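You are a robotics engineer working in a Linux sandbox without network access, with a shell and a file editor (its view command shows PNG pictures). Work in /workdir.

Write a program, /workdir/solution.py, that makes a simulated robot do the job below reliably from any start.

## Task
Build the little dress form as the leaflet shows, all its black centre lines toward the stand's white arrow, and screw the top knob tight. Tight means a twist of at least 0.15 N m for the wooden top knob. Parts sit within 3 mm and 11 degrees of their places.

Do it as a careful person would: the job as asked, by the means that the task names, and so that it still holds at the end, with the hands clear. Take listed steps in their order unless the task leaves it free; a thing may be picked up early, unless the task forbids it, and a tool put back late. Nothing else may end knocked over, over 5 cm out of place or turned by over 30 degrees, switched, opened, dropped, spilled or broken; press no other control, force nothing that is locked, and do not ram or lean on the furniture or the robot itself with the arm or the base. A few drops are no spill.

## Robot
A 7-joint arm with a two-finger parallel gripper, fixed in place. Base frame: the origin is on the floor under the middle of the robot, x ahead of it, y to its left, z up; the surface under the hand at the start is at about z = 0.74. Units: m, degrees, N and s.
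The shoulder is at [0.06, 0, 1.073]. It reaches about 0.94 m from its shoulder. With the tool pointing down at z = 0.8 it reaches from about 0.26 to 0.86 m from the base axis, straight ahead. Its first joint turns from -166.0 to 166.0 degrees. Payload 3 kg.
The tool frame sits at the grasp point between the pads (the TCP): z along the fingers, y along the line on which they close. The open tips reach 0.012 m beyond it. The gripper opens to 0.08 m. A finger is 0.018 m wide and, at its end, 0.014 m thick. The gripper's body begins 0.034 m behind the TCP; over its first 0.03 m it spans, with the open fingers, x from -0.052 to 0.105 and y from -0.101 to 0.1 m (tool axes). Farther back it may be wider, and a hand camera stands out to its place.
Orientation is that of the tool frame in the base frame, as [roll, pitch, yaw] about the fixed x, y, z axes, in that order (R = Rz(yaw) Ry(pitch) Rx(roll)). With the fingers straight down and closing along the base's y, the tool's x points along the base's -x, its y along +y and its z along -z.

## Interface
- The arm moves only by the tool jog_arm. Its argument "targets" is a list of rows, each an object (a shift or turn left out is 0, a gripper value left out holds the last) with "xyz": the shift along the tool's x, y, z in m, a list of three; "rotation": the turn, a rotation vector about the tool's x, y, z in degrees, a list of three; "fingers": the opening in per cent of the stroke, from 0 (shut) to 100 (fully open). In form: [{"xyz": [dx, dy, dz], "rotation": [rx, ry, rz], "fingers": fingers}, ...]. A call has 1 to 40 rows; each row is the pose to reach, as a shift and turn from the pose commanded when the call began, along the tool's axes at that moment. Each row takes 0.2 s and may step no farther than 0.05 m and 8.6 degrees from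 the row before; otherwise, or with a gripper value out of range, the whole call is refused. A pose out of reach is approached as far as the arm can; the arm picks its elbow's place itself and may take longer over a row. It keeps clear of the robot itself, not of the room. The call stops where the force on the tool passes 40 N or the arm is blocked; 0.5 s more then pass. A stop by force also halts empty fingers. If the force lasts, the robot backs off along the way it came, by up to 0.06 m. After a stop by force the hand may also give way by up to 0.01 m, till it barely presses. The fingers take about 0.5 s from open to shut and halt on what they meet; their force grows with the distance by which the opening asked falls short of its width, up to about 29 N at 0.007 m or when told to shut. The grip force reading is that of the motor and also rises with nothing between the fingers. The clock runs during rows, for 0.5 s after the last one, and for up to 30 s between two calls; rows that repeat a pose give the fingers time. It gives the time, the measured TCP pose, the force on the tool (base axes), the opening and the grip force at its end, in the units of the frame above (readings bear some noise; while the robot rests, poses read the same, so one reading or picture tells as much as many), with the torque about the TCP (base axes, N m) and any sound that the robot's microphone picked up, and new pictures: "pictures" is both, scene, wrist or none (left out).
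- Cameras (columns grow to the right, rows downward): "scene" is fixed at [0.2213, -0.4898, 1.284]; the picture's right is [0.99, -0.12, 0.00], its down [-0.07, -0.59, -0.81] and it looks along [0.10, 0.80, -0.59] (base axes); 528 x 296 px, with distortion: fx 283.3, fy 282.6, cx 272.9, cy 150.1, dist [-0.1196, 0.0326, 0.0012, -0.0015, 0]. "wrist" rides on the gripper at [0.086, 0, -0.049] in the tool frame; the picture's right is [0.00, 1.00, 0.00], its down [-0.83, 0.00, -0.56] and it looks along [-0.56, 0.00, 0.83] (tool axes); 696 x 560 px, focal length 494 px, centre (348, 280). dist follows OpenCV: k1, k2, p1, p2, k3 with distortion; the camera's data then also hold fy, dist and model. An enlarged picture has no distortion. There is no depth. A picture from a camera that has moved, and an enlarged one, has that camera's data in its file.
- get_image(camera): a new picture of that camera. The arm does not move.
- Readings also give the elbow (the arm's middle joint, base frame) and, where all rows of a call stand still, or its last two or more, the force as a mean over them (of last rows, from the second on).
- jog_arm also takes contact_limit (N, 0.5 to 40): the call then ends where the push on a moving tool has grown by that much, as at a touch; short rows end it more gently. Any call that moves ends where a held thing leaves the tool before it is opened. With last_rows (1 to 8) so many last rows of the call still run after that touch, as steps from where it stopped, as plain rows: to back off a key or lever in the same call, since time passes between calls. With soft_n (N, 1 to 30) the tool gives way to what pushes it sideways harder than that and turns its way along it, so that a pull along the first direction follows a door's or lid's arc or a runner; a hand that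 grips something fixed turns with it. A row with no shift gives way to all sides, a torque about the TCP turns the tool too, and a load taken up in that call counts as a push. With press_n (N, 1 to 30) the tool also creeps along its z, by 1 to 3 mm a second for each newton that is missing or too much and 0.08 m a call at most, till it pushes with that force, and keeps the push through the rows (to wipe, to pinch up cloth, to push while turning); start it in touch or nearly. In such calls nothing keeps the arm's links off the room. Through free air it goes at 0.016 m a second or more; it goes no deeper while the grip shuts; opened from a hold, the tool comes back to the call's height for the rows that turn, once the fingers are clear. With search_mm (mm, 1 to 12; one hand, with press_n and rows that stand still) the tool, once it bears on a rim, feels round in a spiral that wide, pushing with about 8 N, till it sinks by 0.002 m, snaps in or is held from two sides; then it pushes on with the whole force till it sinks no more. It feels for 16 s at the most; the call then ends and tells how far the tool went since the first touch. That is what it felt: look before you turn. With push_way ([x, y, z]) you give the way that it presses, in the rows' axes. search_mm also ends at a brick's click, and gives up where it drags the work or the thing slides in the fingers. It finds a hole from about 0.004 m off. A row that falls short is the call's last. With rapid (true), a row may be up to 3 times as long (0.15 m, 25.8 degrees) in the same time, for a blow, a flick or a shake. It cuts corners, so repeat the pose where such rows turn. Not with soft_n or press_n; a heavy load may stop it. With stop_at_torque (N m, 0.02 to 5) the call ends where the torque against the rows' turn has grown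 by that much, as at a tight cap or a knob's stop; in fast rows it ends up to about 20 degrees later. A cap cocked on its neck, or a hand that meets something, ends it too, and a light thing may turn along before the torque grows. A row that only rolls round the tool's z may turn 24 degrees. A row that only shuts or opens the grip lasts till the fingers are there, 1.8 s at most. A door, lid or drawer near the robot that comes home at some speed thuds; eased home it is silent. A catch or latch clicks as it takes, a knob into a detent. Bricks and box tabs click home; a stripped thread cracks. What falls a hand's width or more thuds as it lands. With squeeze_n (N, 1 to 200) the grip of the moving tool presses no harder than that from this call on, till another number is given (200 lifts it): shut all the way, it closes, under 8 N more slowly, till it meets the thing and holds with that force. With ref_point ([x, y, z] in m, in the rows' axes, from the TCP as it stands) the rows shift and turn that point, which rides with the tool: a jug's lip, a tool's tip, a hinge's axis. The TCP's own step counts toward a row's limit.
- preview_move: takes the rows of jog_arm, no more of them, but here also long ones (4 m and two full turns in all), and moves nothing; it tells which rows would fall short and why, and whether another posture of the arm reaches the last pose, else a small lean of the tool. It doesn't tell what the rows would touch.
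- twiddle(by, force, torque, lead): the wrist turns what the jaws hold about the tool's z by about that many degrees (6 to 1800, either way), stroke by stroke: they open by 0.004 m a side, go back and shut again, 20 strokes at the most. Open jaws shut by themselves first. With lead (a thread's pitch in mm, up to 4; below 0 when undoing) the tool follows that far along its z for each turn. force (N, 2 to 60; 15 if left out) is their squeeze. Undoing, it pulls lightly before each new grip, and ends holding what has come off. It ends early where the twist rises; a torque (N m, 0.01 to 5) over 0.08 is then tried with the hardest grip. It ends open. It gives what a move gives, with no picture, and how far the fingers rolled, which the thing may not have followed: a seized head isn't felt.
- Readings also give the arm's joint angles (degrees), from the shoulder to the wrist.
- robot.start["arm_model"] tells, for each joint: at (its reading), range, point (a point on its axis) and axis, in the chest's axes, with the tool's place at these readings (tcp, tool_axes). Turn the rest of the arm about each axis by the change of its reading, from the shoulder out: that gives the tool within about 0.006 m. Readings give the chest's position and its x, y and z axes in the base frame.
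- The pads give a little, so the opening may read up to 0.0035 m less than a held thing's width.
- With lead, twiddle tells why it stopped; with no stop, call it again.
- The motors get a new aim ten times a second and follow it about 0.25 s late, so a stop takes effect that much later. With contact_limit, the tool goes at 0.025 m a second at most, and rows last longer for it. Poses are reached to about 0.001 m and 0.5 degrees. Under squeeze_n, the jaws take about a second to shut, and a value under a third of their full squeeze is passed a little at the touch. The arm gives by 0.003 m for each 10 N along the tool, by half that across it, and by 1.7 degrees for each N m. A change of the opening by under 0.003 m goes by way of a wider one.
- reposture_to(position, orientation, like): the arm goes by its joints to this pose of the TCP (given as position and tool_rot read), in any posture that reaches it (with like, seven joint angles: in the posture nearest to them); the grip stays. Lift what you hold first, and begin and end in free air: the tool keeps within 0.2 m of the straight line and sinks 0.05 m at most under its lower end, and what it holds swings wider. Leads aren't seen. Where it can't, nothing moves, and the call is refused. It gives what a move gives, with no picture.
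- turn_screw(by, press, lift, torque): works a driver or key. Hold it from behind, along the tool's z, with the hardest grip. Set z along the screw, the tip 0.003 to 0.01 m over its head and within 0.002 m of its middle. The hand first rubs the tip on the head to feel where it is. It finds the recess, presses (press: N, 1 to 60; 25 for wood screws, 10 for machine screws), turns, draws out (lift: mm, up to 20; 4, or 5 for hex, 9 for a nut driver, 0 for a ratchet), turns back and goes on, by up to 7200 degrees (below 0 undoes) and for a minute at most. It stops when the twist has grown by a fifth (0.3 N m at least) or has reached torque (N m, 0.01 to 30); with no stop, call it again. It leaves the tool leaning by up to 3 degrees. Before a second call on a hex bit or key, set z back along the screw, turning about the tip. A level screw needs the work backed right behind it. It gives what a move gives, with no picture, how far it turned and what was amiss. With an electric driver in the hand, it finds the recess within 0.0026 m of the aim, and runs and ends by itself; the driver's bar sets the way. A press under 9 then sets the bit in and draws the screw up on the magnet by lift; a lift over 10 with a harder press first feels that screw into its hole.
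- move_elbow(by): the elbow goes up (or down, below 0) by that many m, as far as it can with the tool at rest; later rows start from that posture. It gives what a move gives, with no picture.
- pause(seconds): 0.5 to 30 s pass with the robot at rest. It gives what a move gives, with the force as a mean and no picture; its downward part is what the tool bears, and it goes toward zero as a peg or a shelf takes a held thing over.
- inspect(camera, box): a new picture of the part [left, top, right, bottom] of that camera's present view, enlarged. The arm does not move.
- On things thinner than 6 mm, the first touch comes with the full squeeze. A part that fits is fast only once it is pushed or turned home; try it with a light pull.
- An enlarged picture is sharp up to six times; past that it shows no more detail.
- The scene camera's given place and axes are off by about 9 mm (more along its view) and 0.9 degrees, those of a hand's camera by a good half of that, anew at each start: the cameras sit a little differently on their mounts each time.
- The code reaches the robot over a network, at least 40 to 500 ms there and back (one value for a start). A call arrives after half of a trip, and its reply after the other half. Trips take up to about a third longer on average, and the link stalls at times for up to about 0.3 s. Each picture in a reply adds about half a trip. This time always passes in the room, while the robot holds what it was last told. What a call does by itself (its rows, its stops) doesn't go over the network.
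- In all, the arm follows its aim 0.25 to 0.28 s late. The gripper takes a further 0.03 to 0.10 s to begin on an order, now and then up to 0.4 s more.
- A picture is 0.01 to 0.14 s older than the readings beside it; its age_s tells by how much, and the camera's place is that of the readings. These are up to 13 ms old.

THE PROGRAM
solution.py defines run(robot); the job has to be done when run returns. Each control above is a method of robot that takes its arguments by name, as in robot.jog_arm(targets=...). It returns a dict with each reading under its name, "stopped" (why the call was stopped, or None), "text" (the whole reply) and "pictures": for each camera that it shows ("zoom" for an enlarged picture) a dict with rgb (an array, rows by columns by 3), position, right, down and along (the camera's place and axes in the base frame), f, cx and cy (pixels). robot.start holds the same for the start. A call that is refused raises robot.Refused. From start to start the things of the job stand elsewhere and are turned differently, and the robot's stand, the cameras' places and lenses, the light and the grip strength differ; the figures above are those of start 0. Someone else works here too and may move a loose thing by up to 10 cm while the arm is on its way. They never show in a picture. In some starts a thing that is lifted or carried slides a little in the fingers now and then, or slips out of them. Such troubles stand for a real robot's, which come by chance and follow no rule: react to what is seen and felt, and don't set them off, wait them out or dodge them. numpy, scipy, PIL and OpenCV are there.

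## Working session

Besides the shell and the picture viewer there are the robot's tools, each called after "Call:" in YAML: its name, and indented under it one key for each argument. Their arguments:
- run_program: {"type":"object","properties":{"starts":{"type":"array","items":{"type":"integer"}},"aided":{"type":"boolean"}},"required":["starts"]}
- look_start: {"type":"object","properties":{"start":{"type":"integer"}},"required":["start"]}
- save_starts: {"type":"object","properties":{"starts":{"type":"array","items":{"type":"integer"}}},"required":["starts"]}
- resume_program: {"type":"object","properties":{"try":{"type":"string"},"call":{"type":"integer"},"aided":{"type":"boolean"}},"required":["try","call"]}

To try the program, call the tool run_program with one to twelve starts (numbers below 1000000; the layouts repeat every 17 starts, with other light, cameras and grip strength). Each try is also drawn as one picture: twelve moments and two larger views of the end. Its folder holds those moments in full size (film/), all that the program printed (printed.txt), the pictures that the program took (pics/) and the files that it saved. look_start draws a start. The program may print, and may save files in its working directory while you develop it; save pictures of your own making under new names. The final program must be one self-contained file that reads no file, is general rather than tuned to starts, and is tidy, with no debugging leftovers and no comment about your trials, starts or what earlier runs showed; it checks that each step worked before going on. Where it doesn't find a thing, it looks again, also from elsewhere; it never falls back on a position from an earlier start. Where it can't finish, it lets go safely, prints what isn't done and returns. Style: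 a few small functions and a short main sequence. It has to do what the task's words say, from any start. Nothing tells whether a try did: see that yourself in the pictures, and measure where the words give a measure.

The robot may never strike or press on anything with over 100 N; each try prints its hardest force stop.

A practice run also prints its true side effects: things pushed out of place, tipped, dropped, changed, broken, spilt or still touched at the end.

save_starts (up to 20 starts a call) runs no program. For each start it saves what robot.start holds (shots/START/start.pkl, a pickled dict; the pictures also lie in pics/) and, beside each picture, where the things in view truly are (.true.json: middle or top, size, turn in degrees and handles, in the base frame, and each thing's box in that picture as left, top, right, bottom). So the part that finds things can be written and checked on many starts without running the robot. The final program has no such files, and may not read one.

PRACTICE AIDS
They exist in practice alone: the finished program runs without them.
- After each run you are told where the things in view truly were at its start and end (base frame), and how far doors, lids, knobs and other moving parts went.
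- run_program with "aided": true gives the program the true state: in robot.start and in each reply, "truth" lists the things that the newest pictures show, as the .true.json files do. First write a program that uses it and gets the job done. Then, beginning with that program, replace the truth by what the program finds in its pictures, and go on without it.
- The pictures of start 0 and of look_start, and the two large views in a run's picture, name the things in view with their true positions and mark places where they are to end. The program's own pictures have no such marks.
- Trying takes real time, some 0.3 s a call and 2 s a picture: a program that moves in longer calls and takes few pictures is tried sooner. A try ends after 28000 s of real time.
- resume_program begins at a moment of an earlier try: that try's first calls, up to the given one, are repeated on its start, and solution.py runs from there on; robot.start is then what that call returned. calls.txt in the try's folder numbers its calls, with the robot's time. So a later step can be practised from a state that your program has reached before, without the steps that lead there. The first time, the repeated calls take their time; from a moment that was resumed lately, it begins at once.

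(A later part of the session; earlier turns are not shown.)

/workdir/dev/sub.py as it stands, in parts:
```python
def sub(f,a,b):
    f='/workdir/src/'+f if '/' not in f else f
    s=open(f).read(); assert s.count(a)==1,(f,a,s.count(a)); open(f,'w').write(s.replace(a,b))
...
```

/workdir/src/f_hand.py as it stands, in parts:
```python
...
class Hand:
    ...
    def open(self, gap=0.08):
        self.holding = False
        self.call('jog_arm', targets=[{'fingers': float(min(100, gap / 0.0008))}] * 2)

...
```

```bash
cd /workdir && cat src/h_plan.py src/i_job.py src/z_run.py
```

```text
# ---------------------------------------------------------------- choosing grips and ways

LEANS = (0, -8, 8, -15, 15, -22, 22, -28, 28)
COMPROMISES = ((12 * MM, LEANS[:3]), (8 * MM, LEANS[:7]), (ROOM, LEANS))
SIDESTEPS = ((12, 0), (2, 0), (2, 55), (2, -55))
LIFT, HIGH_TRAVEL_Z = 0.045, 1.19
STUD_Z, LOWEST_OVER_POST = TABLE_Z + 249 * MM, TABLE_Z + 222 * MM
FARTHEST_STAND, FARTHEST_FROM_HOME = 0.765, 0.041
LIFTED = ('stand', 'arm rest', 'knob')


def opening(name):
    return (PARTS[name].width + 16) * MM


def holds(name, leans, fingertips, headings):
    return [hand_pose(MM * np.array([PARTS[name].middle, 0, fingertips + toward(abs(lean)) @ [12, 9, 0]]), heading, lean)
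            for lean in leans for heading in headings]


def grips(name, leans=LEANS):
    """Poses of the tool in a thing's axes, the most upright first."""
    return holds(name, leans, PARTS[name].fingertips, PARTS[name].headings)


def presses(name):
    """Poses of the tool with its closed fingers on top of a thing."""
    return holds(name, LEANS[:5], 2 if name == 'ring rest' else SHAPES[name].high[2] / MM, ANY)


class Space:
    """The free space for the hand with a thing, among all other things but those named."""

    def __init__(self, bench, name, ignored=(), gap=None):
        self.name, self.load, self.gap = name, bench.whole(name).shape.cloud[::5], opening(name) if gap is None else gap
        self.cloud = np.vstack([bench.fixtures] + [thing.cloud for thing in bench.others(*bench.group(name), *ignored)])
        self.tree = cKDTree(self.cloud)

    def room_around(self, points):
        return self.tree.query(points, distance_upper_bound=0.2)[0].min()

    def is_clear(self, poses, need, grip=None):
        """Whether the hand has that much room at these poses; with a grip, the thing too."""
        if not Posture(poses[0]).possible:
            return False
        near = self.cloud[np.abs(self.cloud[:, :2] - poses[len(poses) // 2][:2, 3]).max(1) < 0.33]
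        return all(clearance(pose, self.gap, near) >= need
                   and (grip is None or self.room_around(apply(pose @ inverse(grip), self.load)) >= need - 2 * MM)
                   for pose in poses)

    def way(self, pose, grip, need):
        """Waypoints from the hold on the thing at that pose up to the travel height; None if there is no room."""
        at, lifted = pose @ grip, raised(pose @ grip, LIFT)
        if self.is_clear([at, lifted], need):
            for step in SIDESTEPS if self.name in ARMS else [(0, 0)]:
                beside = frame(MM * pose[:3, :2] @ step) @ lifted
                onward = [beside, *way_up(beside, HIGH_TRAVEL_Z if self.name in ARMS else TRAVEL_Z)]
                if self.is_clear([beside, *through(onward)], need, grip if self.name in STEPS else None):
                    return [at, lifted, *onward]
        return None


@dataclass
class Fitting:
    """A grip, the way on which it takes the part out, the number of its seat, and the way from there."""
    grip: np.ndarray
    way_out: list
    seat: int
    way_in: list


def fittings(bench, name, compromises=COMPROMISES):
    """The grips with which a part can be both picked up and fitted, best first."""
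    pick = Space(bench, name, ['ring rest'] if name in RINGS else [])
    fit = Space(bench, name, [] if name in ARMS else bench.group('stand'))
    for need, leans in compromises:
        for grip in grips(name, [0] if name == 'knob' else leans):
            way_out = pick.way(bench.things[name].pose, grip, need)
            for number, seat in enumerate(bench.seats(name) if way_out else []):
                short = 0 if name in ARMS else max(0, LOWEST_OVER_POST - (seat @ grip)[2, 3])
                if way_in := fit.way(raised(seat, short), grip, need):
                    yield Fitting(grip, way_out, number, way_in)
                    break


def other_places(bench, name):
    """Places on the table for a thing, the nearest first; a rest stays near its home."""
    pose, home, space = bench.things[name].pose, bench.homes.get(name), Space(bench, name)
    for radius, angle, turn in itertools.product(np.arange(0.02, 0.3, 0.02), ANY, (0, 20, -20) if name == 'arm rest' else [0]):
        place = frame(radius * toward(polar(pose)[1] + 180 + angle)) @ pose @ frame(turn=[0, 0, turn])
        if name.endswith('rest') and (distance(place, home) > FARTHEST_FROM_HOME or abs(turn_of(inverse(home) @ place)[2]) > 22):
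            continue
        points = apply(place, space.load)
        if bench.table.holds(points) and space.room_around(points) > (0.03 if name == 'stand' else 0.012):
            yield place


def plan_shift(bench, name, suits):
    """How to shift a thing to the nearest place that suits: the hold, its way, the lift and the place."""
    start, space = bench.things[name].pose, Space(bench, name, gap=None if name in LIFTED else 0)
    options = ((hold, space.way(start, hold, need)) for need in (0.012, ROOM)
               for hold in (grips(name) if name in LIFTED else presses(name)))
    options = list(itertools.islice(((hold, way) for hold, way in options if way), 8))
    for place in other_places(bench, name) if options else []:
        bench.put(name, place)
        suitable = suits()
        bench.put(name, start)
        for (hold, way), lift in itertools.product(options * suitable, (0.012, 0.028, 0.055) if name in LIFTED else [0]):
            path = through([raised(start @ hold, lift), raised(place @ hold, lift)])
            if space.is_clear(path, ROOM, hold) and space.way(place, hold, ROOM):
                return hold, way, lift, place
    raise Setback(f'there is no room to take hold of the {name} and move it')


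# ---------------------------------------------------------------- handling the things

PEG_LENGTH = 0.02
PEG_TRIES = [np.zeros(3)] + [radius * MM * toward(angle + 30 * radius) for radius, step in ((1.2, 60), (2.3, 30))
                             for angle in range(0, 360, step)]


def come_down(hand, way):
    hand.travel(way[-1])
    hand.move(*way[-2:0:-1])


def reach_for(bench, name, hold, way, gap):
    """Brings the fingers onto or around a thing, looking twice on the way whether it is still there."""
    hand = bench.hand
    hand.open(max(gap, 0.06))
    for stop in (lambda: hand.travel(way[-1]), lambda: hand.move(*way[-2:0:-1])):
        stop()
        if not bench.confirm(name, [hand.look()]):
            raise Setback(f'the {name} is no longer where it was')
    goal = bench.things[name].pose @ hold
    goal = raised(goal, max(0, TABLE_Z + 14 * MM - goal[2, 3]))
    hand.open(gap)
    hand.settle(raised(goal, LIFT))
    if hand.lower(LIFT, 4) > 2.5 * MM:
        raise Setback(f'the fingers met something on their way to the {name}')


def pick(bench, name, grip, way):
    reach_for(bench, name, grip, way, opening(name))
    bench.hand.grip(PARTS[name].width * MM)
    bench.loosen(name)


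def let_go(hand, name):
    """Opens the fingers and lifts them clear."""
    hand.open(opening(name))
    hand.move(raised(hand.pose, LIFT))


def drag(bench, name, press, way, place):
    """Draws a thing over the cloth under the closed fingers."""
    hand = bench.hand
    reach_for(bench, name, press, way, 0)
    path = np.linspace(hand.pose, at_height(place @ press, hand.pose[2, 3]), int(distance(hand.pose, place @ press) / 0.008) + 2)
    hand.follow([hand.pose] * 4 + [frame(pose[:3, 3] - hand.pose[:3, 3]) @ hand.pose for pose in path], press_n=5, push_way=hand.down)
    hand.move(raised(hand.pose, LIFT))


def lift_over(bench, name, grip, way, lift, place):
    """Lifts a thing a little and sets it down at another place."""
    hand = bench.hand
    pick(bench, name, grip, way)
    start = hand.pose
    hand.move(raised(start, lift), raised(place @ grip, lift))
    hand.lower(lift + 4 * MM, 4)
    let_go(hand, name)


def shift(bench, name, suits):
    """Moves a thing to the nearest place that suits."""
    hold, way, lift, place = plan_shift(bench, name, suits)
    if lift:
        lift_over(bench, name, hold, way, lift, place)
    else:
        drag(bench, name, hold, way, place)
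    bench.put(name, place)
    bench.survey()


def make_room(bench, name):
    """Brings the stand, and then the part or its rest, to where the hand can work."""
    if polar(bench.things['stand'].pose)[0] > FARTHEST_STAND:
        shift(bench, 'stand', lambda: polar(bench.things['stand'].pose)[0] < FARTHEST_STAND - 0.025)
    if not any(fittings(bench, name)):
        for compromises in (COMPROMISES[:1], COMPROMISES[1:2], COMPROMISES[2:]):
            try:
                return shift(bench, bench.carriers.get(name, name), lambda: any(fittings(bench, name, compromises)))
            except Setback:
                if compromises == COMPROMISES[2:]:
                    raise


def aim(bench, name, fitting):
    """Sees how the part lies in the fingers and where the form stands; gives the tool's pose for the seat."""
    hand = bench.hand
    bench.things[name].pose = hand.pose @ fitting.grip_inverse
    view = hand.look()
    if not bench.confirm(name, [view], upward=5):
        raise Setback('it lies badly in the fingers')
    stand = bench.things['stand'].pose
    if not bench.confirm('stand', [view]):
        raise Setback('the stand is no longer where it was')
    if distance(stand, bench.things['stand'].pose) < 1.5 * MM:
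        bench.put('stand', stand)
    return bench.seats(name)[fitting.seat] @ inverse(bench.things[name].pose) @ hand.pose


def thread(bench, name, fitting):
    """Lowers a part over the stud as far as the hand can follow it."""
    hand = bench.hand
    hand.travel(fitting.way_in[-1])
    hover = at_height(fitting.way_in[0], STUD_Z + 0.015 + fitting.grip[2, 3])
    hand.move(hover)
    goal = aim(bench, name, fitting)
    lowest = max(LOWEST_OVER_POST, goal[2, 3] + {'steel ring': 4 * MM, 'knob': 5 * MM}.get(name, 0))
    hand.settle(at_height(goal, goal[2, 3] + STUD_Z + 4 * MM - TABLE_Z - PARTS[name].seat * MM))
    if hand.lower(hand.pose[2, 3] - lowest, 3) > 2 * MM:
        hand.follow([hand.pose] * 3, press_n=4, search_mm=3, push_way=hand.down)
    if hand.pose[2, 3] > lowest + 2.5 * MM:
        raise Setback('it does not go onto the post')


def screw_tight(bench):
    hand = bench.hand
    hand.holding = False
    for _ in range(6):
        stopped = hand.call('twiddle', by=1800, lead=1.0, torque=0.25)
        if stopped and 'torque asked for' in stopped:
            return
    raise Setback('it does not come tight')


def peg_in(hand, goal):
    """Lowers a peg gently into its hole, trying close by where it meets the rim."""
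    for offset in PEG_TRIES:
        hand.settle(raised(frame(offset) @ goal, PEG_LENGTH + 4 * MM))
        if hand.lower(PEG_LENGTH + 3 * MM, 3) < PEG_LENGTH / 3:
            return
        hand.move(at_height(hand.pose, goal[2, 3] + PEG_LENGTH + 4 * MM))
    raise Setback('its peg does not find the hole')


def hang(bench, name, fitting):
    come_down(bench.hand, fitting.way_in)
    peg_in(bench.hand, aim(bench, name, fitting))


def check_seat(bench, name, seat):
    """Looks whether the part sits in its place, from another side too if it does not seem to."""
    stand, views = bench.things['stand'], []
    for headings in ([heading_of(bench.hand.pose)], None):
        views += bench.look_from(close_views(stand, headings))
        bench.things[name].pose = bench.seats(name)[seat]
        if bench.confirm('stand', views) and bench.confirm_on(name, 'stand', bench.seats(name)[seat] @ sag(name), views):
            return
    raise Setback('it does not sit in its place')


def sag(name):
    return HANGING if name in ARMS else np.eye(4)


def put_back(bench, name, way):
    """Returns the part in the fingers to where it was taken from."""
    hand = bench.hand
    hand.move(raised(hand.pose, LIFT))
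    hand.rise(way[-1][2, 3])
    come_down(hand, way)
    if name in ARMS:
        peg_in(hand, way[0])
    else:
        hand.lower(LIFT, 3)
    let_go(hand, name)


def install(bench, name, attempt):
    """Takes a part to its place on the form; each further attempt uses another grip, if there is one."""
    make_room(bench, name)
    options = list(itertools.islice(fittings(bench, name), attempt + 1))
    if not options:
        raise Setback('there is no room to take hold of it')
    fitting = options[-1]
    fitting.grip_inverse = inverse(fitting.grip)
    pick(bench, name, fitting.grip, fitting.way_out)
    fitting.way_out[0] = bench.hand.pose
    try:
        bench.hand.move(raised(bench.hand.pose, LIFT), *fitting.way_out[2:])
        (hang if name in ARMS else thread)(bench, name, fitting)
    except Setback:
        if bench.hand.holding:
            put_back(bench, name, fitting.way_out)
        raise
    if name == 'knob':
        screw_tight(bench)
    let_go(bench.hand, name)
    check_seat(bench, name, fitting.seat)


def withdraw(hand):
    """Lets go and lifts the hand clear of everything."""
    try:
        if hand.holding:
            hand.open(min(0.08, hand.gap + 0.016))
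        hand.rise()
    except Setback as setback:
        print(f'The hand could not be lifted: {setback}')


def complete(bench, name):
    """Fits a part, looking over the table anew after each setback; tells whether it is done."""
    for attempt in range(4):
        try:
            if attempt or bench.table is None:
                bench.survey()
            if not (bench.is_found(name) and bench.is_found('stand')):
                raise Setback('it, or the stand, is not to be seen')
            if not bench.is_fitted(name):
                install(bench, name, attempt)
            return True
        except Setback as setback:
            print(f'{name}: {setback}')
            withdraw(bench.hand)
    return False


def run(robot):
    bench = Bench(Hand(robot))
    done = list(itertools.takewhile(lambda name: complete(bench, name), STEPS))
    withdraw(bench.hand)
    print('The dress form is built.' if len(done) == len(STEPS) else f'Not done: {", ".join(STEPS[len(done):])}.')
```

```bash
cd /workdir && cat dev/build.sh dev/trace.py dev/core.py dev/sub.py dev/n3.py dev/n4.py
```

```text
#!/bin/bash
cd /workdir; cat src/*.py > solution.py; [ "$1" = dev ] && cat dev/trace.py >> solution.py; python3 -m py_compile solution.py && wc -l solution.py; rm -rf __pycache__


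# ================= dev tracing (not part of the final program)
import pickle as _pickle, time as _time, traceback as _traceback
_LOG = {'views': [], 'events': []}
_NAMES = {'hip section': 'hip', 'waist section': 'waist', 'rib section': 'rib', 'chest section': 'chest', 'shoulder section': 'shoulder', 'neck section': 'neck', 'wooden top knob': 'knob', 'form stand': 'stand', 'brass seat ring': 'brass ring', 'steel neck ring': 'steel ring', 'ring rest': 'ring rest', 'arm rest': 'arm rest', 'padded arm': 'arm'}
_TRUTH = []
def _p(pose): return f"({pose[0,3]*1e3:.1f},{pose[1,3]*1e3:.1f},{pose[2,3]*1e3:.1f}) yaw {bearing(pose[:,0]):.1f} tilt {tilt(pose):.1f}"
def _err(name, pose):
    c = [t for t in _TRUTH if _NAMES.get(t['name']) == ('arm' if name in ARMS else name)]
    if not c: return ''
    mid = apply(pose, [15 * MM if name in ARMS else 0, 0, -.065 if name in ARMS else 0])
    t = min(c, key=lambda t: np.hypot(*(mid[:2] - t['centre'][:2])))
    z = t['foot_top_z'][1] - .007 if name in ARMS else t['foot_top_z'][0]
    return f" | err {np.round((mid[:2] - t['centre'][:2]) * 1e3, 1)} dz {(pose[2,3]-z)*1e3:.1f} dyaw {wrap(bearing(pose[:,0]) - t['yaw'] + (0 if 'rest' in name or name in ARMS else 90)):.1f} ttilt {t['tilt']}"
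_call0, _look0, _confirm0, _survey0, _run0, _cal0, _rec0 = Hand.call, Hand.look, Bench.confirm, Bench.survey, run, Bench.calibrate, Bench.recognise
_N = [0]
def _call(self, control, **a):
    _N[0] += 1
    try: return _call0(self, control, **a)
    finally:
        r = self.reading
        if 'pictures' in a or (control == 'jog_arm' and len(a) == 1 and not r['stopped'] and 'fingers' not in a['targets'][0]): pass
        else: print(f"    #{_N[0]} t={r['t']:.0f} {control} { {k: v for k, v in a.items() if k not in ('targets', 'push_way')} } p={np.round(np.array(r['position'])*1e3,1).tolist()} F={r['contact_force']} M={r['moment']} gap={r['finger_gap']} j7={r['joint angles'][6]} stop={r['stopped']}")
def _look(self):
    v = _look0(self); pic = self.reading['pictures']['wrist']; v.number = len(_LOG['views'])
    if self.reading.get('truth') is not None: _TRUTH[:] = self.reading['truth']
    _LOG['views'].append(dict(pic={**pic, 'rgb': cv2.imencode('.jpg', pic['rgb'], [cv2.IMWRITE_JPEG_QUALITY, 97, cv2.IMWRITE_JPEG_SAMPLING_FACTOR, cv2.IMWRITE_JPEG_SAMPLING_FACTOR_444])[1]}, pose=self.pose, gap=self.gap, mount=self.mount, call=_N[0], truth=self.reading.get('truth'), seen=np.packbits(v.seen)))
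    return v
def _state(self): return dict(poses={n: t.pose for n, t in self.things.items()}, carriers=dict(self.carriers), found=set(self.found), mount=self.hand.mount)
_adjust0, _LAST = adjust, [None]
def adjust(things, *a, **k):
    _LAST[0] = things; return _adjust0(things, *a, **k)
def _confirm(self, name, views, *a, **k):
    before = _state(self); ok = _confirm0(self, name, views, *a, **k); t = _LAST[0][0]
    d = inverse(before['poses'][name]) @ t.pose
    _LOG['events'].append(dict(kind='confirm', name=name, views=[v.number for v in views], args=(a, k), before=before, pose=t.pose, ok=ok))
    print(f"  e{len(_LOG['events'])-1} #{_N[0]} confirm {name} v{[v.number for v in views][-3:]} {'ok' if ok else 'NO'} {t.agreement:.2f} {_p(t.pose)} step {np.round(d[:3,3]*1e3,1)} {np.round(turn_of(d),1)}{_err(name, t.pose)}")
    return ok
def _cal(self, things, views, stages):
    _cal0(self, things, views, stages); m = self.hand.mount
    print('  mount', np.round(m[:3, 3] * 1e3, 2), np.round(turn_of(m), 2), len(views), 'views', [round(float(t.agreement), 2) for t in things])
def _rec(self, views):
    m = _rec0(self, views); print('  missing', m); return m
def _survey(self):
    n = len(_LOG['views']); t0 = _time.process_time()
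    try: _survey0(self)
    finally: _LOG['events'].append(dict(kind='survey', views=list(range(n, len(_LOG['views']))), before=_state(self)))
    print(f'  e{len(_LOG["events"])-1} survey {_time.process_time()-t0:.0f}s table', _p(self.table.pose), self.table.size.round(3))
Hand.call, Hand.look, Bench.confirm, Bench.survey, Bench.calibrate, Bench.recognise = _call, _look, _confirm, _survey, _cal, _rec
def run(robot):
    try: _run0(robot)
    except Exception: _traceback.print_exc(); print('CRASH', _traceback.format_exc()[-600:])
    _pickle.dump(_LOG, open('log.pkl', 'wb'))
import os; os.environ['OMP_NUM_THREADS']=os.environ['OPENBLAS_NUM_THREADS']='1'
import sys, glob, time; sys.path.insert(0,'/workdir/dev')
_m=sys.modules['__main__']
for _f in sorted(glob.glob('/workdir/src/*.py')): exec(compile(open(_f).read(),_f,'exec'),_m.__dict__)
cv2.setNumThreads(1)
from data import load, pickle, packed
from mont import mont
from multiprocessing import Pool
def mkview(pic, mount=np.eye(4), blind=True):
    g=np.eye(4); g[:3,:3]=Rotation.from_matrix(np.column_stack([pic['right'],pic['down'],pic['along']])).as_matrix(); g[:3,3]=pic['position']
    v=View(tones(pic['rgb']),np.ones(pic['rgb'].shape[:2],np.uint8),g@mount,pic['f'],np.array([pic['cx'],pic['cy']])-.5); v.rgb=pic['rgb']; v.given=g
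    if blind and pic['f']<500: v.seen[420:,:190]=0; v.seen[420:,500:]=0
    return v
def rect(v,T,half,res):
    x,y=np.meshgrid(np.arange(-half[0],half[0],res)+res/2,-(np.arange(-half[1],half[1],res)+res/2))
    return cv2.remap(v.rgb,v.pixels(apply(T,np.stack([x,y,0*x],-1))).astype('f4'),None,cv2.INTER_CUBIC)
def grid(im,n):
    im=np.clip(im*(230/np.percentile(im,98)),0,255).astype('u1')[:,:,::-1].copy(); H,W=im.shape[:2]
    for k in range(W//2%n,W,n): im[::4,k]=(255,255,255) if k!=W//2 else (0,0,255)
    for k in range(H//2%n,H,n): im[k,::4]=(255,255,255) if k!=H//2 else (0,0,255)
    return im
def overlay(v,things,size=None,crop=True,up=2,around=()):
    im=np.clip(v.rgb*(230/np.percentile(v.rgb,98)),0,255).astype('u1')[:,:,::-1]; im=cv2.resize(im,None,fx=up,fy=up,interpolation=cv2.INTER_CUBIC); P=[]
    im[cv2.resize(v.seen,None,fx=up,fy=up)==0]//=2
    for t in things:
        w=View(None,np.ones((560*up,696*up),'u1'),v.camera,v.focal*up,(v.centre+.5)*up-.5)
        d,h=draw([t]+[o for o in [*things,*around] if o is not t],w,1); s,n=outline(cv2.GaussianBlur(d,(0,0),.7),np.isfinite(h))
        if len(s): im[s[::2,1],s[::2,0]]=(255,0,255); P.append(s)
    if crop and P:
        P=np.vstack(P); c=(P.min(0)+P.max(0))//2; r=int(np.ptp(P,axis=0).max()*.55)+10
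        im=cv2.getRectSubPix(im,(2*r,2*r),(float(c[0]),float(c[1])))
    return cv2.resize(im,(size,size),interpolation=cv2.INTER_AREA if im.shape[0]>size else cv2.INTER_CUBIC) if size else im
NAMES={'hip section':'hip','waist section':'waist','rib section':'rib','chest section':'chest','shoulder section':'shoulder','neck section':'neck','wooden top knob':'knob','form stand':'stand','brass seat ring':'brass ring','steel neck ring':'steel ring','ring rest':'ring rest','arm rest':'arm rest'}
def true_pose(t):
    return upright(t['centre'],t['foot_top_z'][0],t['yaw']-(0 if 'rest' in t['name'] else 90))
def chart(T):
    im=np.dstack([T.covered*200,T.bare*120+T.inside*50,T.covered*200]).astype('u1')
    for p,r in T.blobs(): cv2.circle(im,(int((p[0]+.6)/CELL),int((p[1]+.7)/CELL)),int(r/CELL),(0,255,255))
    return im[::-1][:400,40:].copy()
def getlog(d):
    if isinstance(d,int): d=sorted(glob.glob(f'/workdir/runs/01[23]_start{d}'))[-1]
    elif not d.startswith('/'): d='/workdir/runs/'+d
    return pickle.load(open(d+'/log.pkl','rb'))
def logview(L,i,mount=None):
    r=L['views'][i]; v=mkview({**r['pic'],'rgb':cv2.imdecode(r['pic']['rgb'],1)},r['mount'] if mount is None else mount,False)
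    v.seen=np.unpackbits(r['seen']).reshape(560,696); v.number=i; v.tool=r['pose']; return v
def logtruth(L,idx):
    T={}
    for i in idx:
        for t in L['views'][i]['truth'] or []:
            if t['name']=='padded arm': T.setdefault('arms',{})[t['yaw']]=t
            else: T[NAMES.get(t['name'],t['name'])]=t
    return T
class NoHand:
    def __init__(s,m): s.mount=m; s.gap=.08; s.calibrated=True
def logbench(st):
    b=Bench(NoHand(st['mount'])); b.carriers=dict(st['carriers']); b.found=set(st['found'])
    for n,p in st['poses'].items(): b.things[n].pose=p
    return b
def surveyed(s):
    L=getlog(s); e=L['events'][0]; b=logbench(e['before']); V=[logview(L,i,b.hand.mount) for i in e['views']]
    return b,V,logtruth(L,e['views'])
def sub(f,a,b):
    f='/workdir/src/'+f if '/' not in f else f
    s=open(f).read(); assert s.count(a)==1,(f,a,s.count(a)); open(f,'w').write(s.replace(a,b))
def cut(f,a,b,new):
    f='/workdir/src/'+f if '/' not in f else f
    s=open(f).read(); i=s.index(a); j=s.index(b,i) if b else len(s); open(f,'w').write(s[:i]+new+s[j:])
exec(open('dev/core.py').read())
def mk(s):
    b,V,T=surveyed(s); b.put('stand',upright(b.things['stand'].place,.74,T['stand']['yaw']-90)); b.table=Table(V,b.others()); b.fixtures=np.vstack([b.table.walls(),b.table.clutter()]); return s,(dict(poses={n:t.pose for n,t in b.things.items()},carriers=b.carriers,found=b.found,mount=b.hand.mount),b.table,b.fixtures)
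with Pool(2) as p: R=dict(p.map(mk,range(34,51)))
pickle.dump(R,open('dev/benches.pkl','wb'))
ims=[]
for s,(st,tb,fx) in R.items():
    b=logbench(st); im=np.full((480,640,3),255,'u1')
    def px(P): P=apply(inverse(tb.pose),P); return (620-P[:,1]*560).astype(int).clip(0,639),(400-P[:,0]*560).astype(int).clip(0,479)
    x,y=px(fx); 
    for k in np.argsort(fx[:,2]): cv2.circle(im,(int(x[k]),int(y[k])),1,(int(min(255,(fx[k,2]-.74)*800)),100,0),-1)
    for n,t in b.things.items():
        x,y=px(t.cloud); im[y,x]=(0,0,200); cv2.putText(im,n[:3],(int(x.mean()),int(y.mean())),0,.5,(0,0,0))
    x,y=px(np.array([around_robot(.8,a,0) for a in range(-30,130)])); im[y,x]=0
    cv2.putText(im,f'{s} L{s%17}',(10,470),0,.8,(0,0,0)); ims.append(im)
mont(ims,'m.png',4,500)
exec(open('dev/core.py').read())
R=pickle.load(open('dev/benches.pkl','rb'))
def bench_of(s):
    st,tb,fx=R[s]; b=logbench(st); b.table=tb; b.fixtures=fx; b.homes={n:t.pose for n,t in b.things.items()}; return b
def lean(g): return f'{-np.degrees(np.arcsin(g[2,0])):.0f}'
def shift(b,name,suits):
    hold,way,lift,place=plan_shift(b,name,suits); p=b.things[name].pose
    b.o.append(f'[shift {name} {distance(p,place)*1e3:.0f}mm turn {turn_of(inverse(p)@place)[2]:.0f} lean {lean(hold)} lift {lift}]'); b.put(name,place)
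def one(s):
    b=bench_of(s); b.o=o=[]; t0=time.time()
    for n in STEPS:
        try: make_room(b,n)
        except Setback as e: o.append(f'!!{e}')
        p=next(fittings(b,n),None)
        if p and (tilt(p.grip)>1 or n in ARMS): o.append(f'{n[:6]}:{lean(p.grip)}'+(f'h{heading_of(p.grip):.0f}' if n in ARMS else ''))
        b.things[n].pose=b.seats(n)[p.seat if p else 0]; b.carriers[n]='stand'; b.found.discard(n)
    print(s,f'L{s%17} {time.time()-t0:.0f}s',' '.join(o),flush=True)
if __name__=='__main__':
  with Pool(2) as p: p.map(one,range(34,51),1)
```

View /workdir/start0/pics/000_scene.png

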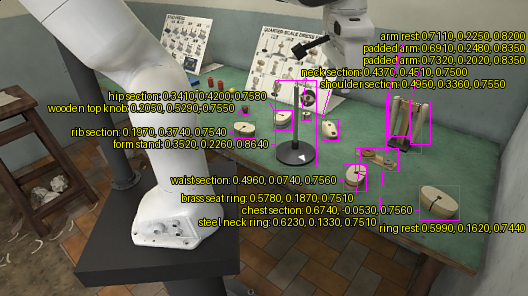

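View /workdir/leaf.png

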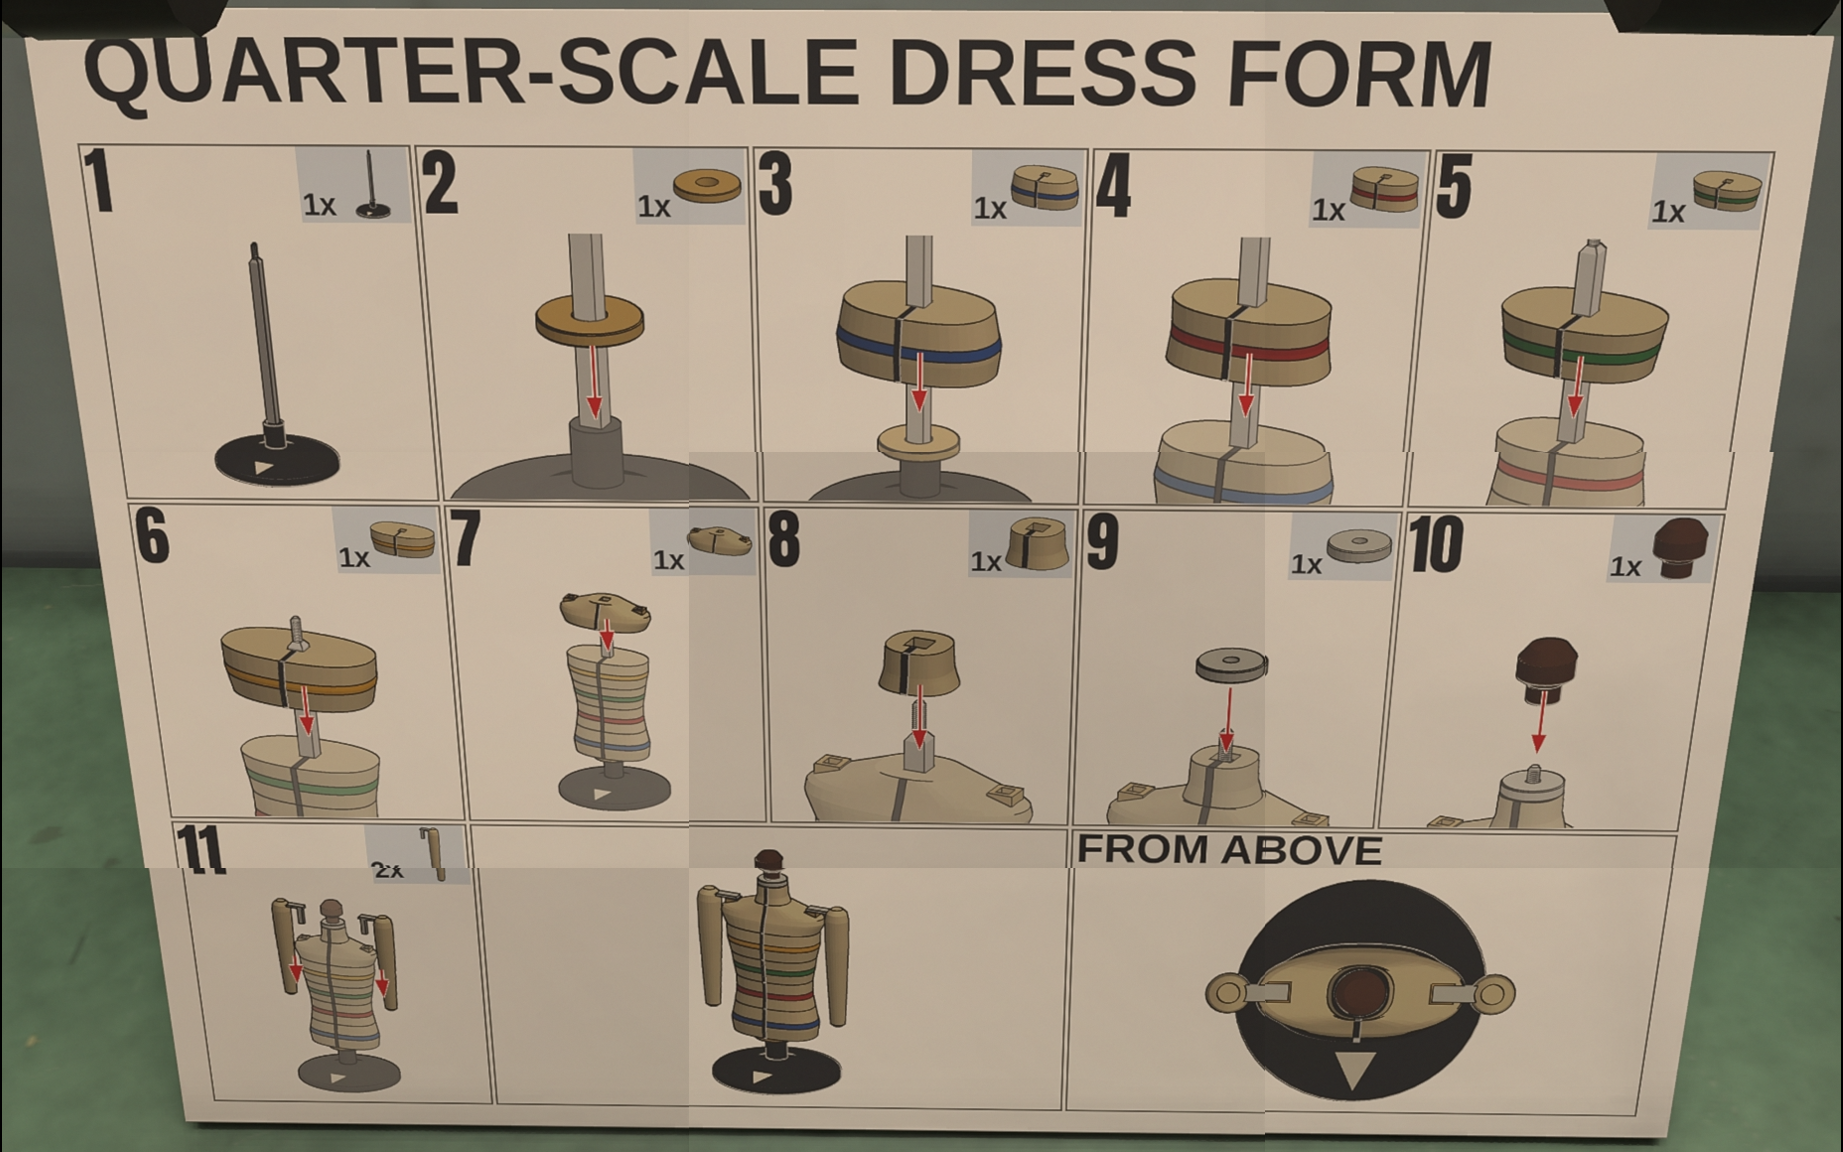

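```bash
cd /workdir && python3 - <<'E'
exec(open('dev/sub.py').read())
sub('h_plan.py',"itertools.product(options * suitable, (0.012","itertools.product(options if suitable else [], (0.012")
E
dev/build.sh dev
```

```text
1331 solution.py
```

Call:
run_program:
  starts: [51,55]
  aided: true

```text
start 51: the program ran to its end; ended at 414 s after 179 calls; force stops 0; side effects: none; picture: runs/015_start51/film.png
truly, at the start (base frame, m): form stand middle [0.352, 0.226, 0.864], turned 20.0 degrees; brass seat ring middle [0.578, 0.187, 0.751], turned 129.0 degrees; hip section middle [0.341, 0.42, 0.758], turned -126.0 degrees; waist section middle [0.496, 0.074, 0.756], turned 51.0 degrees; rib section middle [0.197, 0.374, 0.754], turned -42.0 degrees; chest section middle [0.674, -0.053, 0.756], turned -64.0 degrees; shoulder section middle [0.495, 0.336, 0.755], turned 92.0 degrees; neck section middle [0.437, 0.451, 0.75], turned -36.0 degrees; steel neck ring middle [0.623, 0.133, 0.751], turned 129.0 degrees; padded arm middle [0.732, 0.202, 0.835], turned -48.0 degrees; padded arm middle [0.691, 0.248, 0.835], turned 132.0 degrees; wooden top knob middle [0.205, 0.529, 0.755], turned 86.0 degrees; ring rest middle [0.599, 0.162, 0.744], turned -51.0 degrees; arm rest middle [0.711, 0.225, 0.82], turned -48.0 degrees
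truly, at the end (base frame, m): form stand middle [0.352, 0.226, 0.864], turned 20.0 degrees; brass seat ring middle [0.579, 0.182, 0.751], turned 130.0 degrees; hip section middle [0.341, 0.42, 0.758], turned -126.0 degrees; waist section middle [0.496, 0.074, 0.756], turned 51.0 degrees; rib section middle [0.197, 0.374, 0.754], turned -42.0 degrees; chest section middle [0.674, -0.053, 0.756], turned -64.0 degrees; shoulder section middle [0.495, 0.336, 0.755], turned 92.0 degrees; neck section middle [0.437, 0.451, 0.75], turned -36.0 degrees; steel neck ring middle [0.623, 0.133, 0.751], turned 130.0 degrees; padded arm middle [0.732, 0.202, 0.835], turned -48.0 degrees; padded arm middle [0.691, 0.248, 0.835], turned 132.0 degrees; wooden top knob middle [0.205, 0.529, 0.755], turned 86.0 degrees; arm rest middle [0.711, 0.225, 0.82], turned -48.0 degrees; ring rest middle [0.599, 0.162, 0.744], turned -50.0 degrees
ilt 0.0 step [ 0.2 -0.5  0. ] [ 0.  0. -0.] | err [ 1.2 -0.9] dz 0.0 dyaw 94.7 ttilt 0
  e49 #154 confirm waist v[42, 43, 44] ok 0.83 (495.9,73.1,740.0) yaw -38.7 tilt 0.0 step [-0.   0.1  0. ] [0.  0.  0.1] | err [-0.1 -0.9] dz 0.0 dyaw 0.3 ttilt 0
  e50 #154 confirm brass ring v[42, 43, 44] NO 0.07 (354.3,227.3,1003.9) yaw -69.5 tilt 0.1 step [-1.3  2.2 -0. ] [0. 0. 0.] | err [-224.7   45.3] dz 255.9 dyaw -109.5 ttilt 0
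  e51 #154 confirm brass ring v[42, 43, 44] ok 0.66 (579.4,180.7,747.4) yaw -50.5 tilt 0.0 step [ 4.2 -2.8 -0.6] [0. 0. 0.] | err [ 0.4 -1.3] dz -0.6 dyaw -90.5 ttilt 0
  e52 #154 confirm steel ring v[42, 43, 44] ok 0.64 (623.0,131.7,748.0) yaw -50.5 tilt 0.0 step [-0.2  0.1  0. ] [0. 0. 0.] | err [ 0.  -1.3] dz 0.0 dyaw -89.5 ttilt 0
  missing True
  mount [ 3.76 -3.19  7.16] [-0.09  0.12  0.56] 9 views [0.79, 0.78, 0.75, 0.73, 0.66, 0.78, 0.71, 0.76, 0.74, 0.83]
  e53 survey 8s table (666.3,-234.2,740.0) yaw 45.1 tilt 0.0 [0.586 1.584]
    #155 t=373 jog_arm {} p=[327.5, 226.5, 1079.7] F=[0.6, 0.0, -0.9] M=[-0.03, 0.01, 0.02] gap=0.0609 j7=-120.7 stop=None
  e54 #158 confirm brass ring v[45] ok 0.61 (579.7,180.8,747.4) yaw -50.5 tilt 0.0 step [0.1 0.3 0. ] [ 0.  0. -0.] | err [ 0.7 -1.2] dz -0.6 dyaw -90.5 ttilt 0
  e55 #160 confirm brass ring v[46] ok 0.54 (579.7,181.5,747.4) yaw -50.5 tilt 0.0 step [-0.6  0.4  0. ] [0. 0. 0.] | err [ 0.7 -0.5] dz -0.6 dyaw -90.5 ttilt 0
    #161 t=385 jog_arm {} p=[579.0, 180.9, 799.6] F=[0.3, 1.3, 0.0] M=[0.01, 0.01, 0.0] gap=0.0609 j7=15.3 stop=None
    #166 t=391 jog_arm {'contact_limit': 4} p=[578.7, 181.3, 755.5] F=[0.0, -0.4, -0.3] M=[-0.03, 0.0, -0.01] gap=0.0609 j7=13.8 stop=None
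    #167 t=392 jog_arm {} p=[578.7, 181.2, 755.5] F=[-0.4, -0.6, -0.3] M=[0.03, -0.03, 0.0] gap=0.0432 j7=13.7 stop=None
  e56 #171 confirm brass ring v[47] NO 0.42 (355.0,223.2,1004.1) yaw -69.8 tilt 0.1 step [ 2.3  2.  -0.8] [ 0. -0.  0.] | err [ 2.  -0.8] dz -0.9 dyaw -90.8 ttilt 1
    #176 t=409 jog_arm {'contact_limit': 3} p=[579.0, 182.5, 759.5] F=[-0.3, 0.0, 1.6] M=[0.0, 0.0, 0.02] gap=0.0432 j7=13.3 stop=stopped in row 2: the force on the tool changed by as much as was asked; the commanded pose now lies on the row's line, as far along as the tool got
    #177 t=410 jog_arm {} p=[578.8, 181.5, 759.4] F=[-0.3, -0.4, -0.1] M=[-0.04, 0.0, 0.06] gap=0.061 j7=13.2 stop=None
brass ring: it lies badly in the fingers
Not done: brass ring, hip, waist, rib, chest, shoulder, neck, steel ring, knob, first arm, second arm.

start 55: the program ran to its end; ended at 452 s after 170 calls; force stops 0; side effects: none; picture: runs/015_start55/film.png
truly, at the start (base frame, m): form stand middle [0.154, 0.466, 0.864], turned 35.0 degrees; brass seat ring middle [0.354, 0.445, 0.751], turned 158.0 degrees; hip section middle [-0.033, 0.511, 0.758], turned -135.0 degrees; waist section middle [0.554, 0.315, 0.756], turned 180.0 degrees; rib section middle [-0.161, 0.527, 0.754], turned -118.0 degrees; chest section middle [0.6, 0.422, 0.756], turned 66.0 degrees; shoulder section middle [0.299, 0.669, 0.755], turned 48.0 degrees; neck section middle [0.01, 0.402, 0.75], turned 45.0 degrees; steel neck ring middle [0.419, 0.418, 0.751], turned 158.0 degrees; padded arm middle [0.498, 0.57, 0.835], turned -6.0 degrees; padded arm middle [0.436, 0.576, 0.835], turned 174.0 degrees; wooden top knob middle [0.449, 0.328, 0.755], turned 49.0 degrees; dress form leaflet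 middle [-0.023, 0.719, 0.873], turned 1.0 degrees
truly, at the end (base frame, m): form stand middle [0.154, 0.466, 0.864], turned 35.0 degrees; brass seat ring middle [0.357, 0.449, 0.751], turned 158.0 degrees; hip section middle [-0.033, 0.511, 0.758], turned -135.0 degrees; waist section middle [0.554, 0.315, 0.756], turned 180.0 degrees; rib section middle [-0.161, 0.527, 0.754], turned -118.0 degrees; chest section middle [0.6, 0.422, 0.756], turned 66.0 degrees; shoulder section middle [0.299, 0.669, 0.755], turned 48.0 degrees; neck section middle [0.01, 0.402, 0.75], turned 45.0 degrees; steel neck ring middle [0.419, 0.419, 0.751], turned 158.0 degrees; padded arm middle [0.498, 0.57, 0.835], turned -6.0 degrees; padded arm middle [0.436, 0.576, 0.835], turned 174.0 degrees; wooden top knob middle [0.449, 0.328, 0.755], turned 49.0 degrees; arm rest middle [0.467, 0.573, 0.82], turned -6.0 degrees; ring rest middle [0.384, 0.434, 0.744], turned -22.0 degrees
[-0.   0.1  0. ] [ 0.   0.  -0.1] | err [-0.4  0.5] dz 0.0 dyaw 179.8 ttilt 0
  e48 #145 confirm waist v[38, 39, 40] ok 0.83 (553.0,315.9,740.0) yaw 89.8 tilt 0.0 step [-0.  -0.1  0. ] [0.  0.  0.1] | err [-1.   0.9] dz 0.0 dyaw -0.2 ttilt 0
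  e49 #145 confirm ring rest v[38, 39, 40] ok 0.66 (383.4,433.3,740.0) yaw -22.1 tilt 0.0 step [-0.1  0.   0. ] [0. 0. 0.] | err [-0.6  0.3] dz 0.0 dyaw -0.1 ttilt 0
  e50 #145 confirm chest v[38, 39, 40] ok 0.77 (599.5,422.3,740.0) yaw -23.8 tilt 0.0 step [0.1 0.  0. ] [ 0.   0.  -0.1] | err [-0.5  0.3] dz -0.0 dyaw 0.2 ttilt 0
  e51 #145 confirm brass ring v[38, 39, 40] ok 0.72 (354.0,448.9,747.7) yaw -22.1 tilt 0.0 step [-1.1  3.4 -0.3] [0. 0. 0.] | err [-1.   0.9] dz -0.3 dyaw -90.1 ttilt 0
  e52 #145 confirm steel ring v[38, 39, 40] ok 0.69 (418.4,418.9,748.0) yaw -22.1 tilt 0.0 step [0.2 0.1 0. ] [ 0.  0. -0.] | err [-0.6  0.9] dz 0.0 dyaw -90.1 ttilt 0
  missing True
  mount [-0.33 -2.31  6.05] [-0.12 -0.31  0.37] 8 views [0.73, 0.73, 0.8, 0.79, 0.71, 0.8, 0.76, 0.82, 0.79, 0.77]
  e53 survey 6s table (783.0,245.6,740.0) yaw 89.2 tilt 0.0 [0.59 1.23]
    #146 t=403 jog_arm {} p=[133.3, 451.8, 1078.9] F=[0.5, -0.8, 0.8] M=[0.01, 0.0, -0.01] gap=0.0611 j7=-131.1 stop=None
  e54 #149 confirm brass ring v[41] ok 0.67 (354.4,449.2,747.7) yaw -22.2 tilt 0.0 step [0.2 0.4 0. ] [ 0.  0. -0.] | err [-0.6  1.2] dz -0.3 dyaw -90.2 ttilt 0
  e55 #151 confirm brass ring v[42] ok 0.58 (353.7,448.5,747.7) yaw -22.2 tilt 0.0 step [-0.4 -0.9  0. ] [0. 0. 0.] | err [-1.3  0.5] dz -0.3 dyaw -90.2 ttilt 0
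    #152 t=418 jog_arm {} p=[353.2, 452.0, 801.1] F=[0.5, -0.3, -0.4] M=[0.0, -0.01, -0.02] gap=0.0611 j7=27.9 stop=None
    #157 t=425 jog_arm {'contact_limit': 4} p=[355.0, 449.0, 754.3] F=[-0.9, -1.1, 2.5] M=[-0.09, -0.02, -0.04] gap=0.0611 j7=25.0 stop=None
    #158 t=427 jog_arm {} p=[355.0, 448.9, 754.4] F=[0.9, 0.3, 0.3] M=[-0.02, -0.01, 0.0] gap=0.0431 j7=25.0 stop=None
  e56 #162 confirm brass ring v[43] NO 0.43 (153.1,466.1,1004.9) yaw -54.9 tilt 0.2 step [-0.5  0.4 -0.2] [ 0.  0. -0.] | err [1.1 0.1] dz -1.1 dyaw -89.9 ttilt 0
    #167 t=447 jog_arm {'contact_limit': 3} p=[357.5, 448.9, 754.8] F=[-1.1, -1.1, 0.0] M=[-0.03, 0.0, 0.0] gap=0.0431 j7=24.7 stop=None
    #168 t=448 jog_arm {} p=[357.5, 448.8, 754.8] F=[0.1, -0.4, -0.9] M=[0.01, 0.0, 0.01] gap=0.0608 j7=24.7 stop=None
brass ring: it lies badly in the fingers
Not done: brass ring, hip, waist, rib, chest, shoulder, neck, steel ring, knob, first arm, second arm.
```

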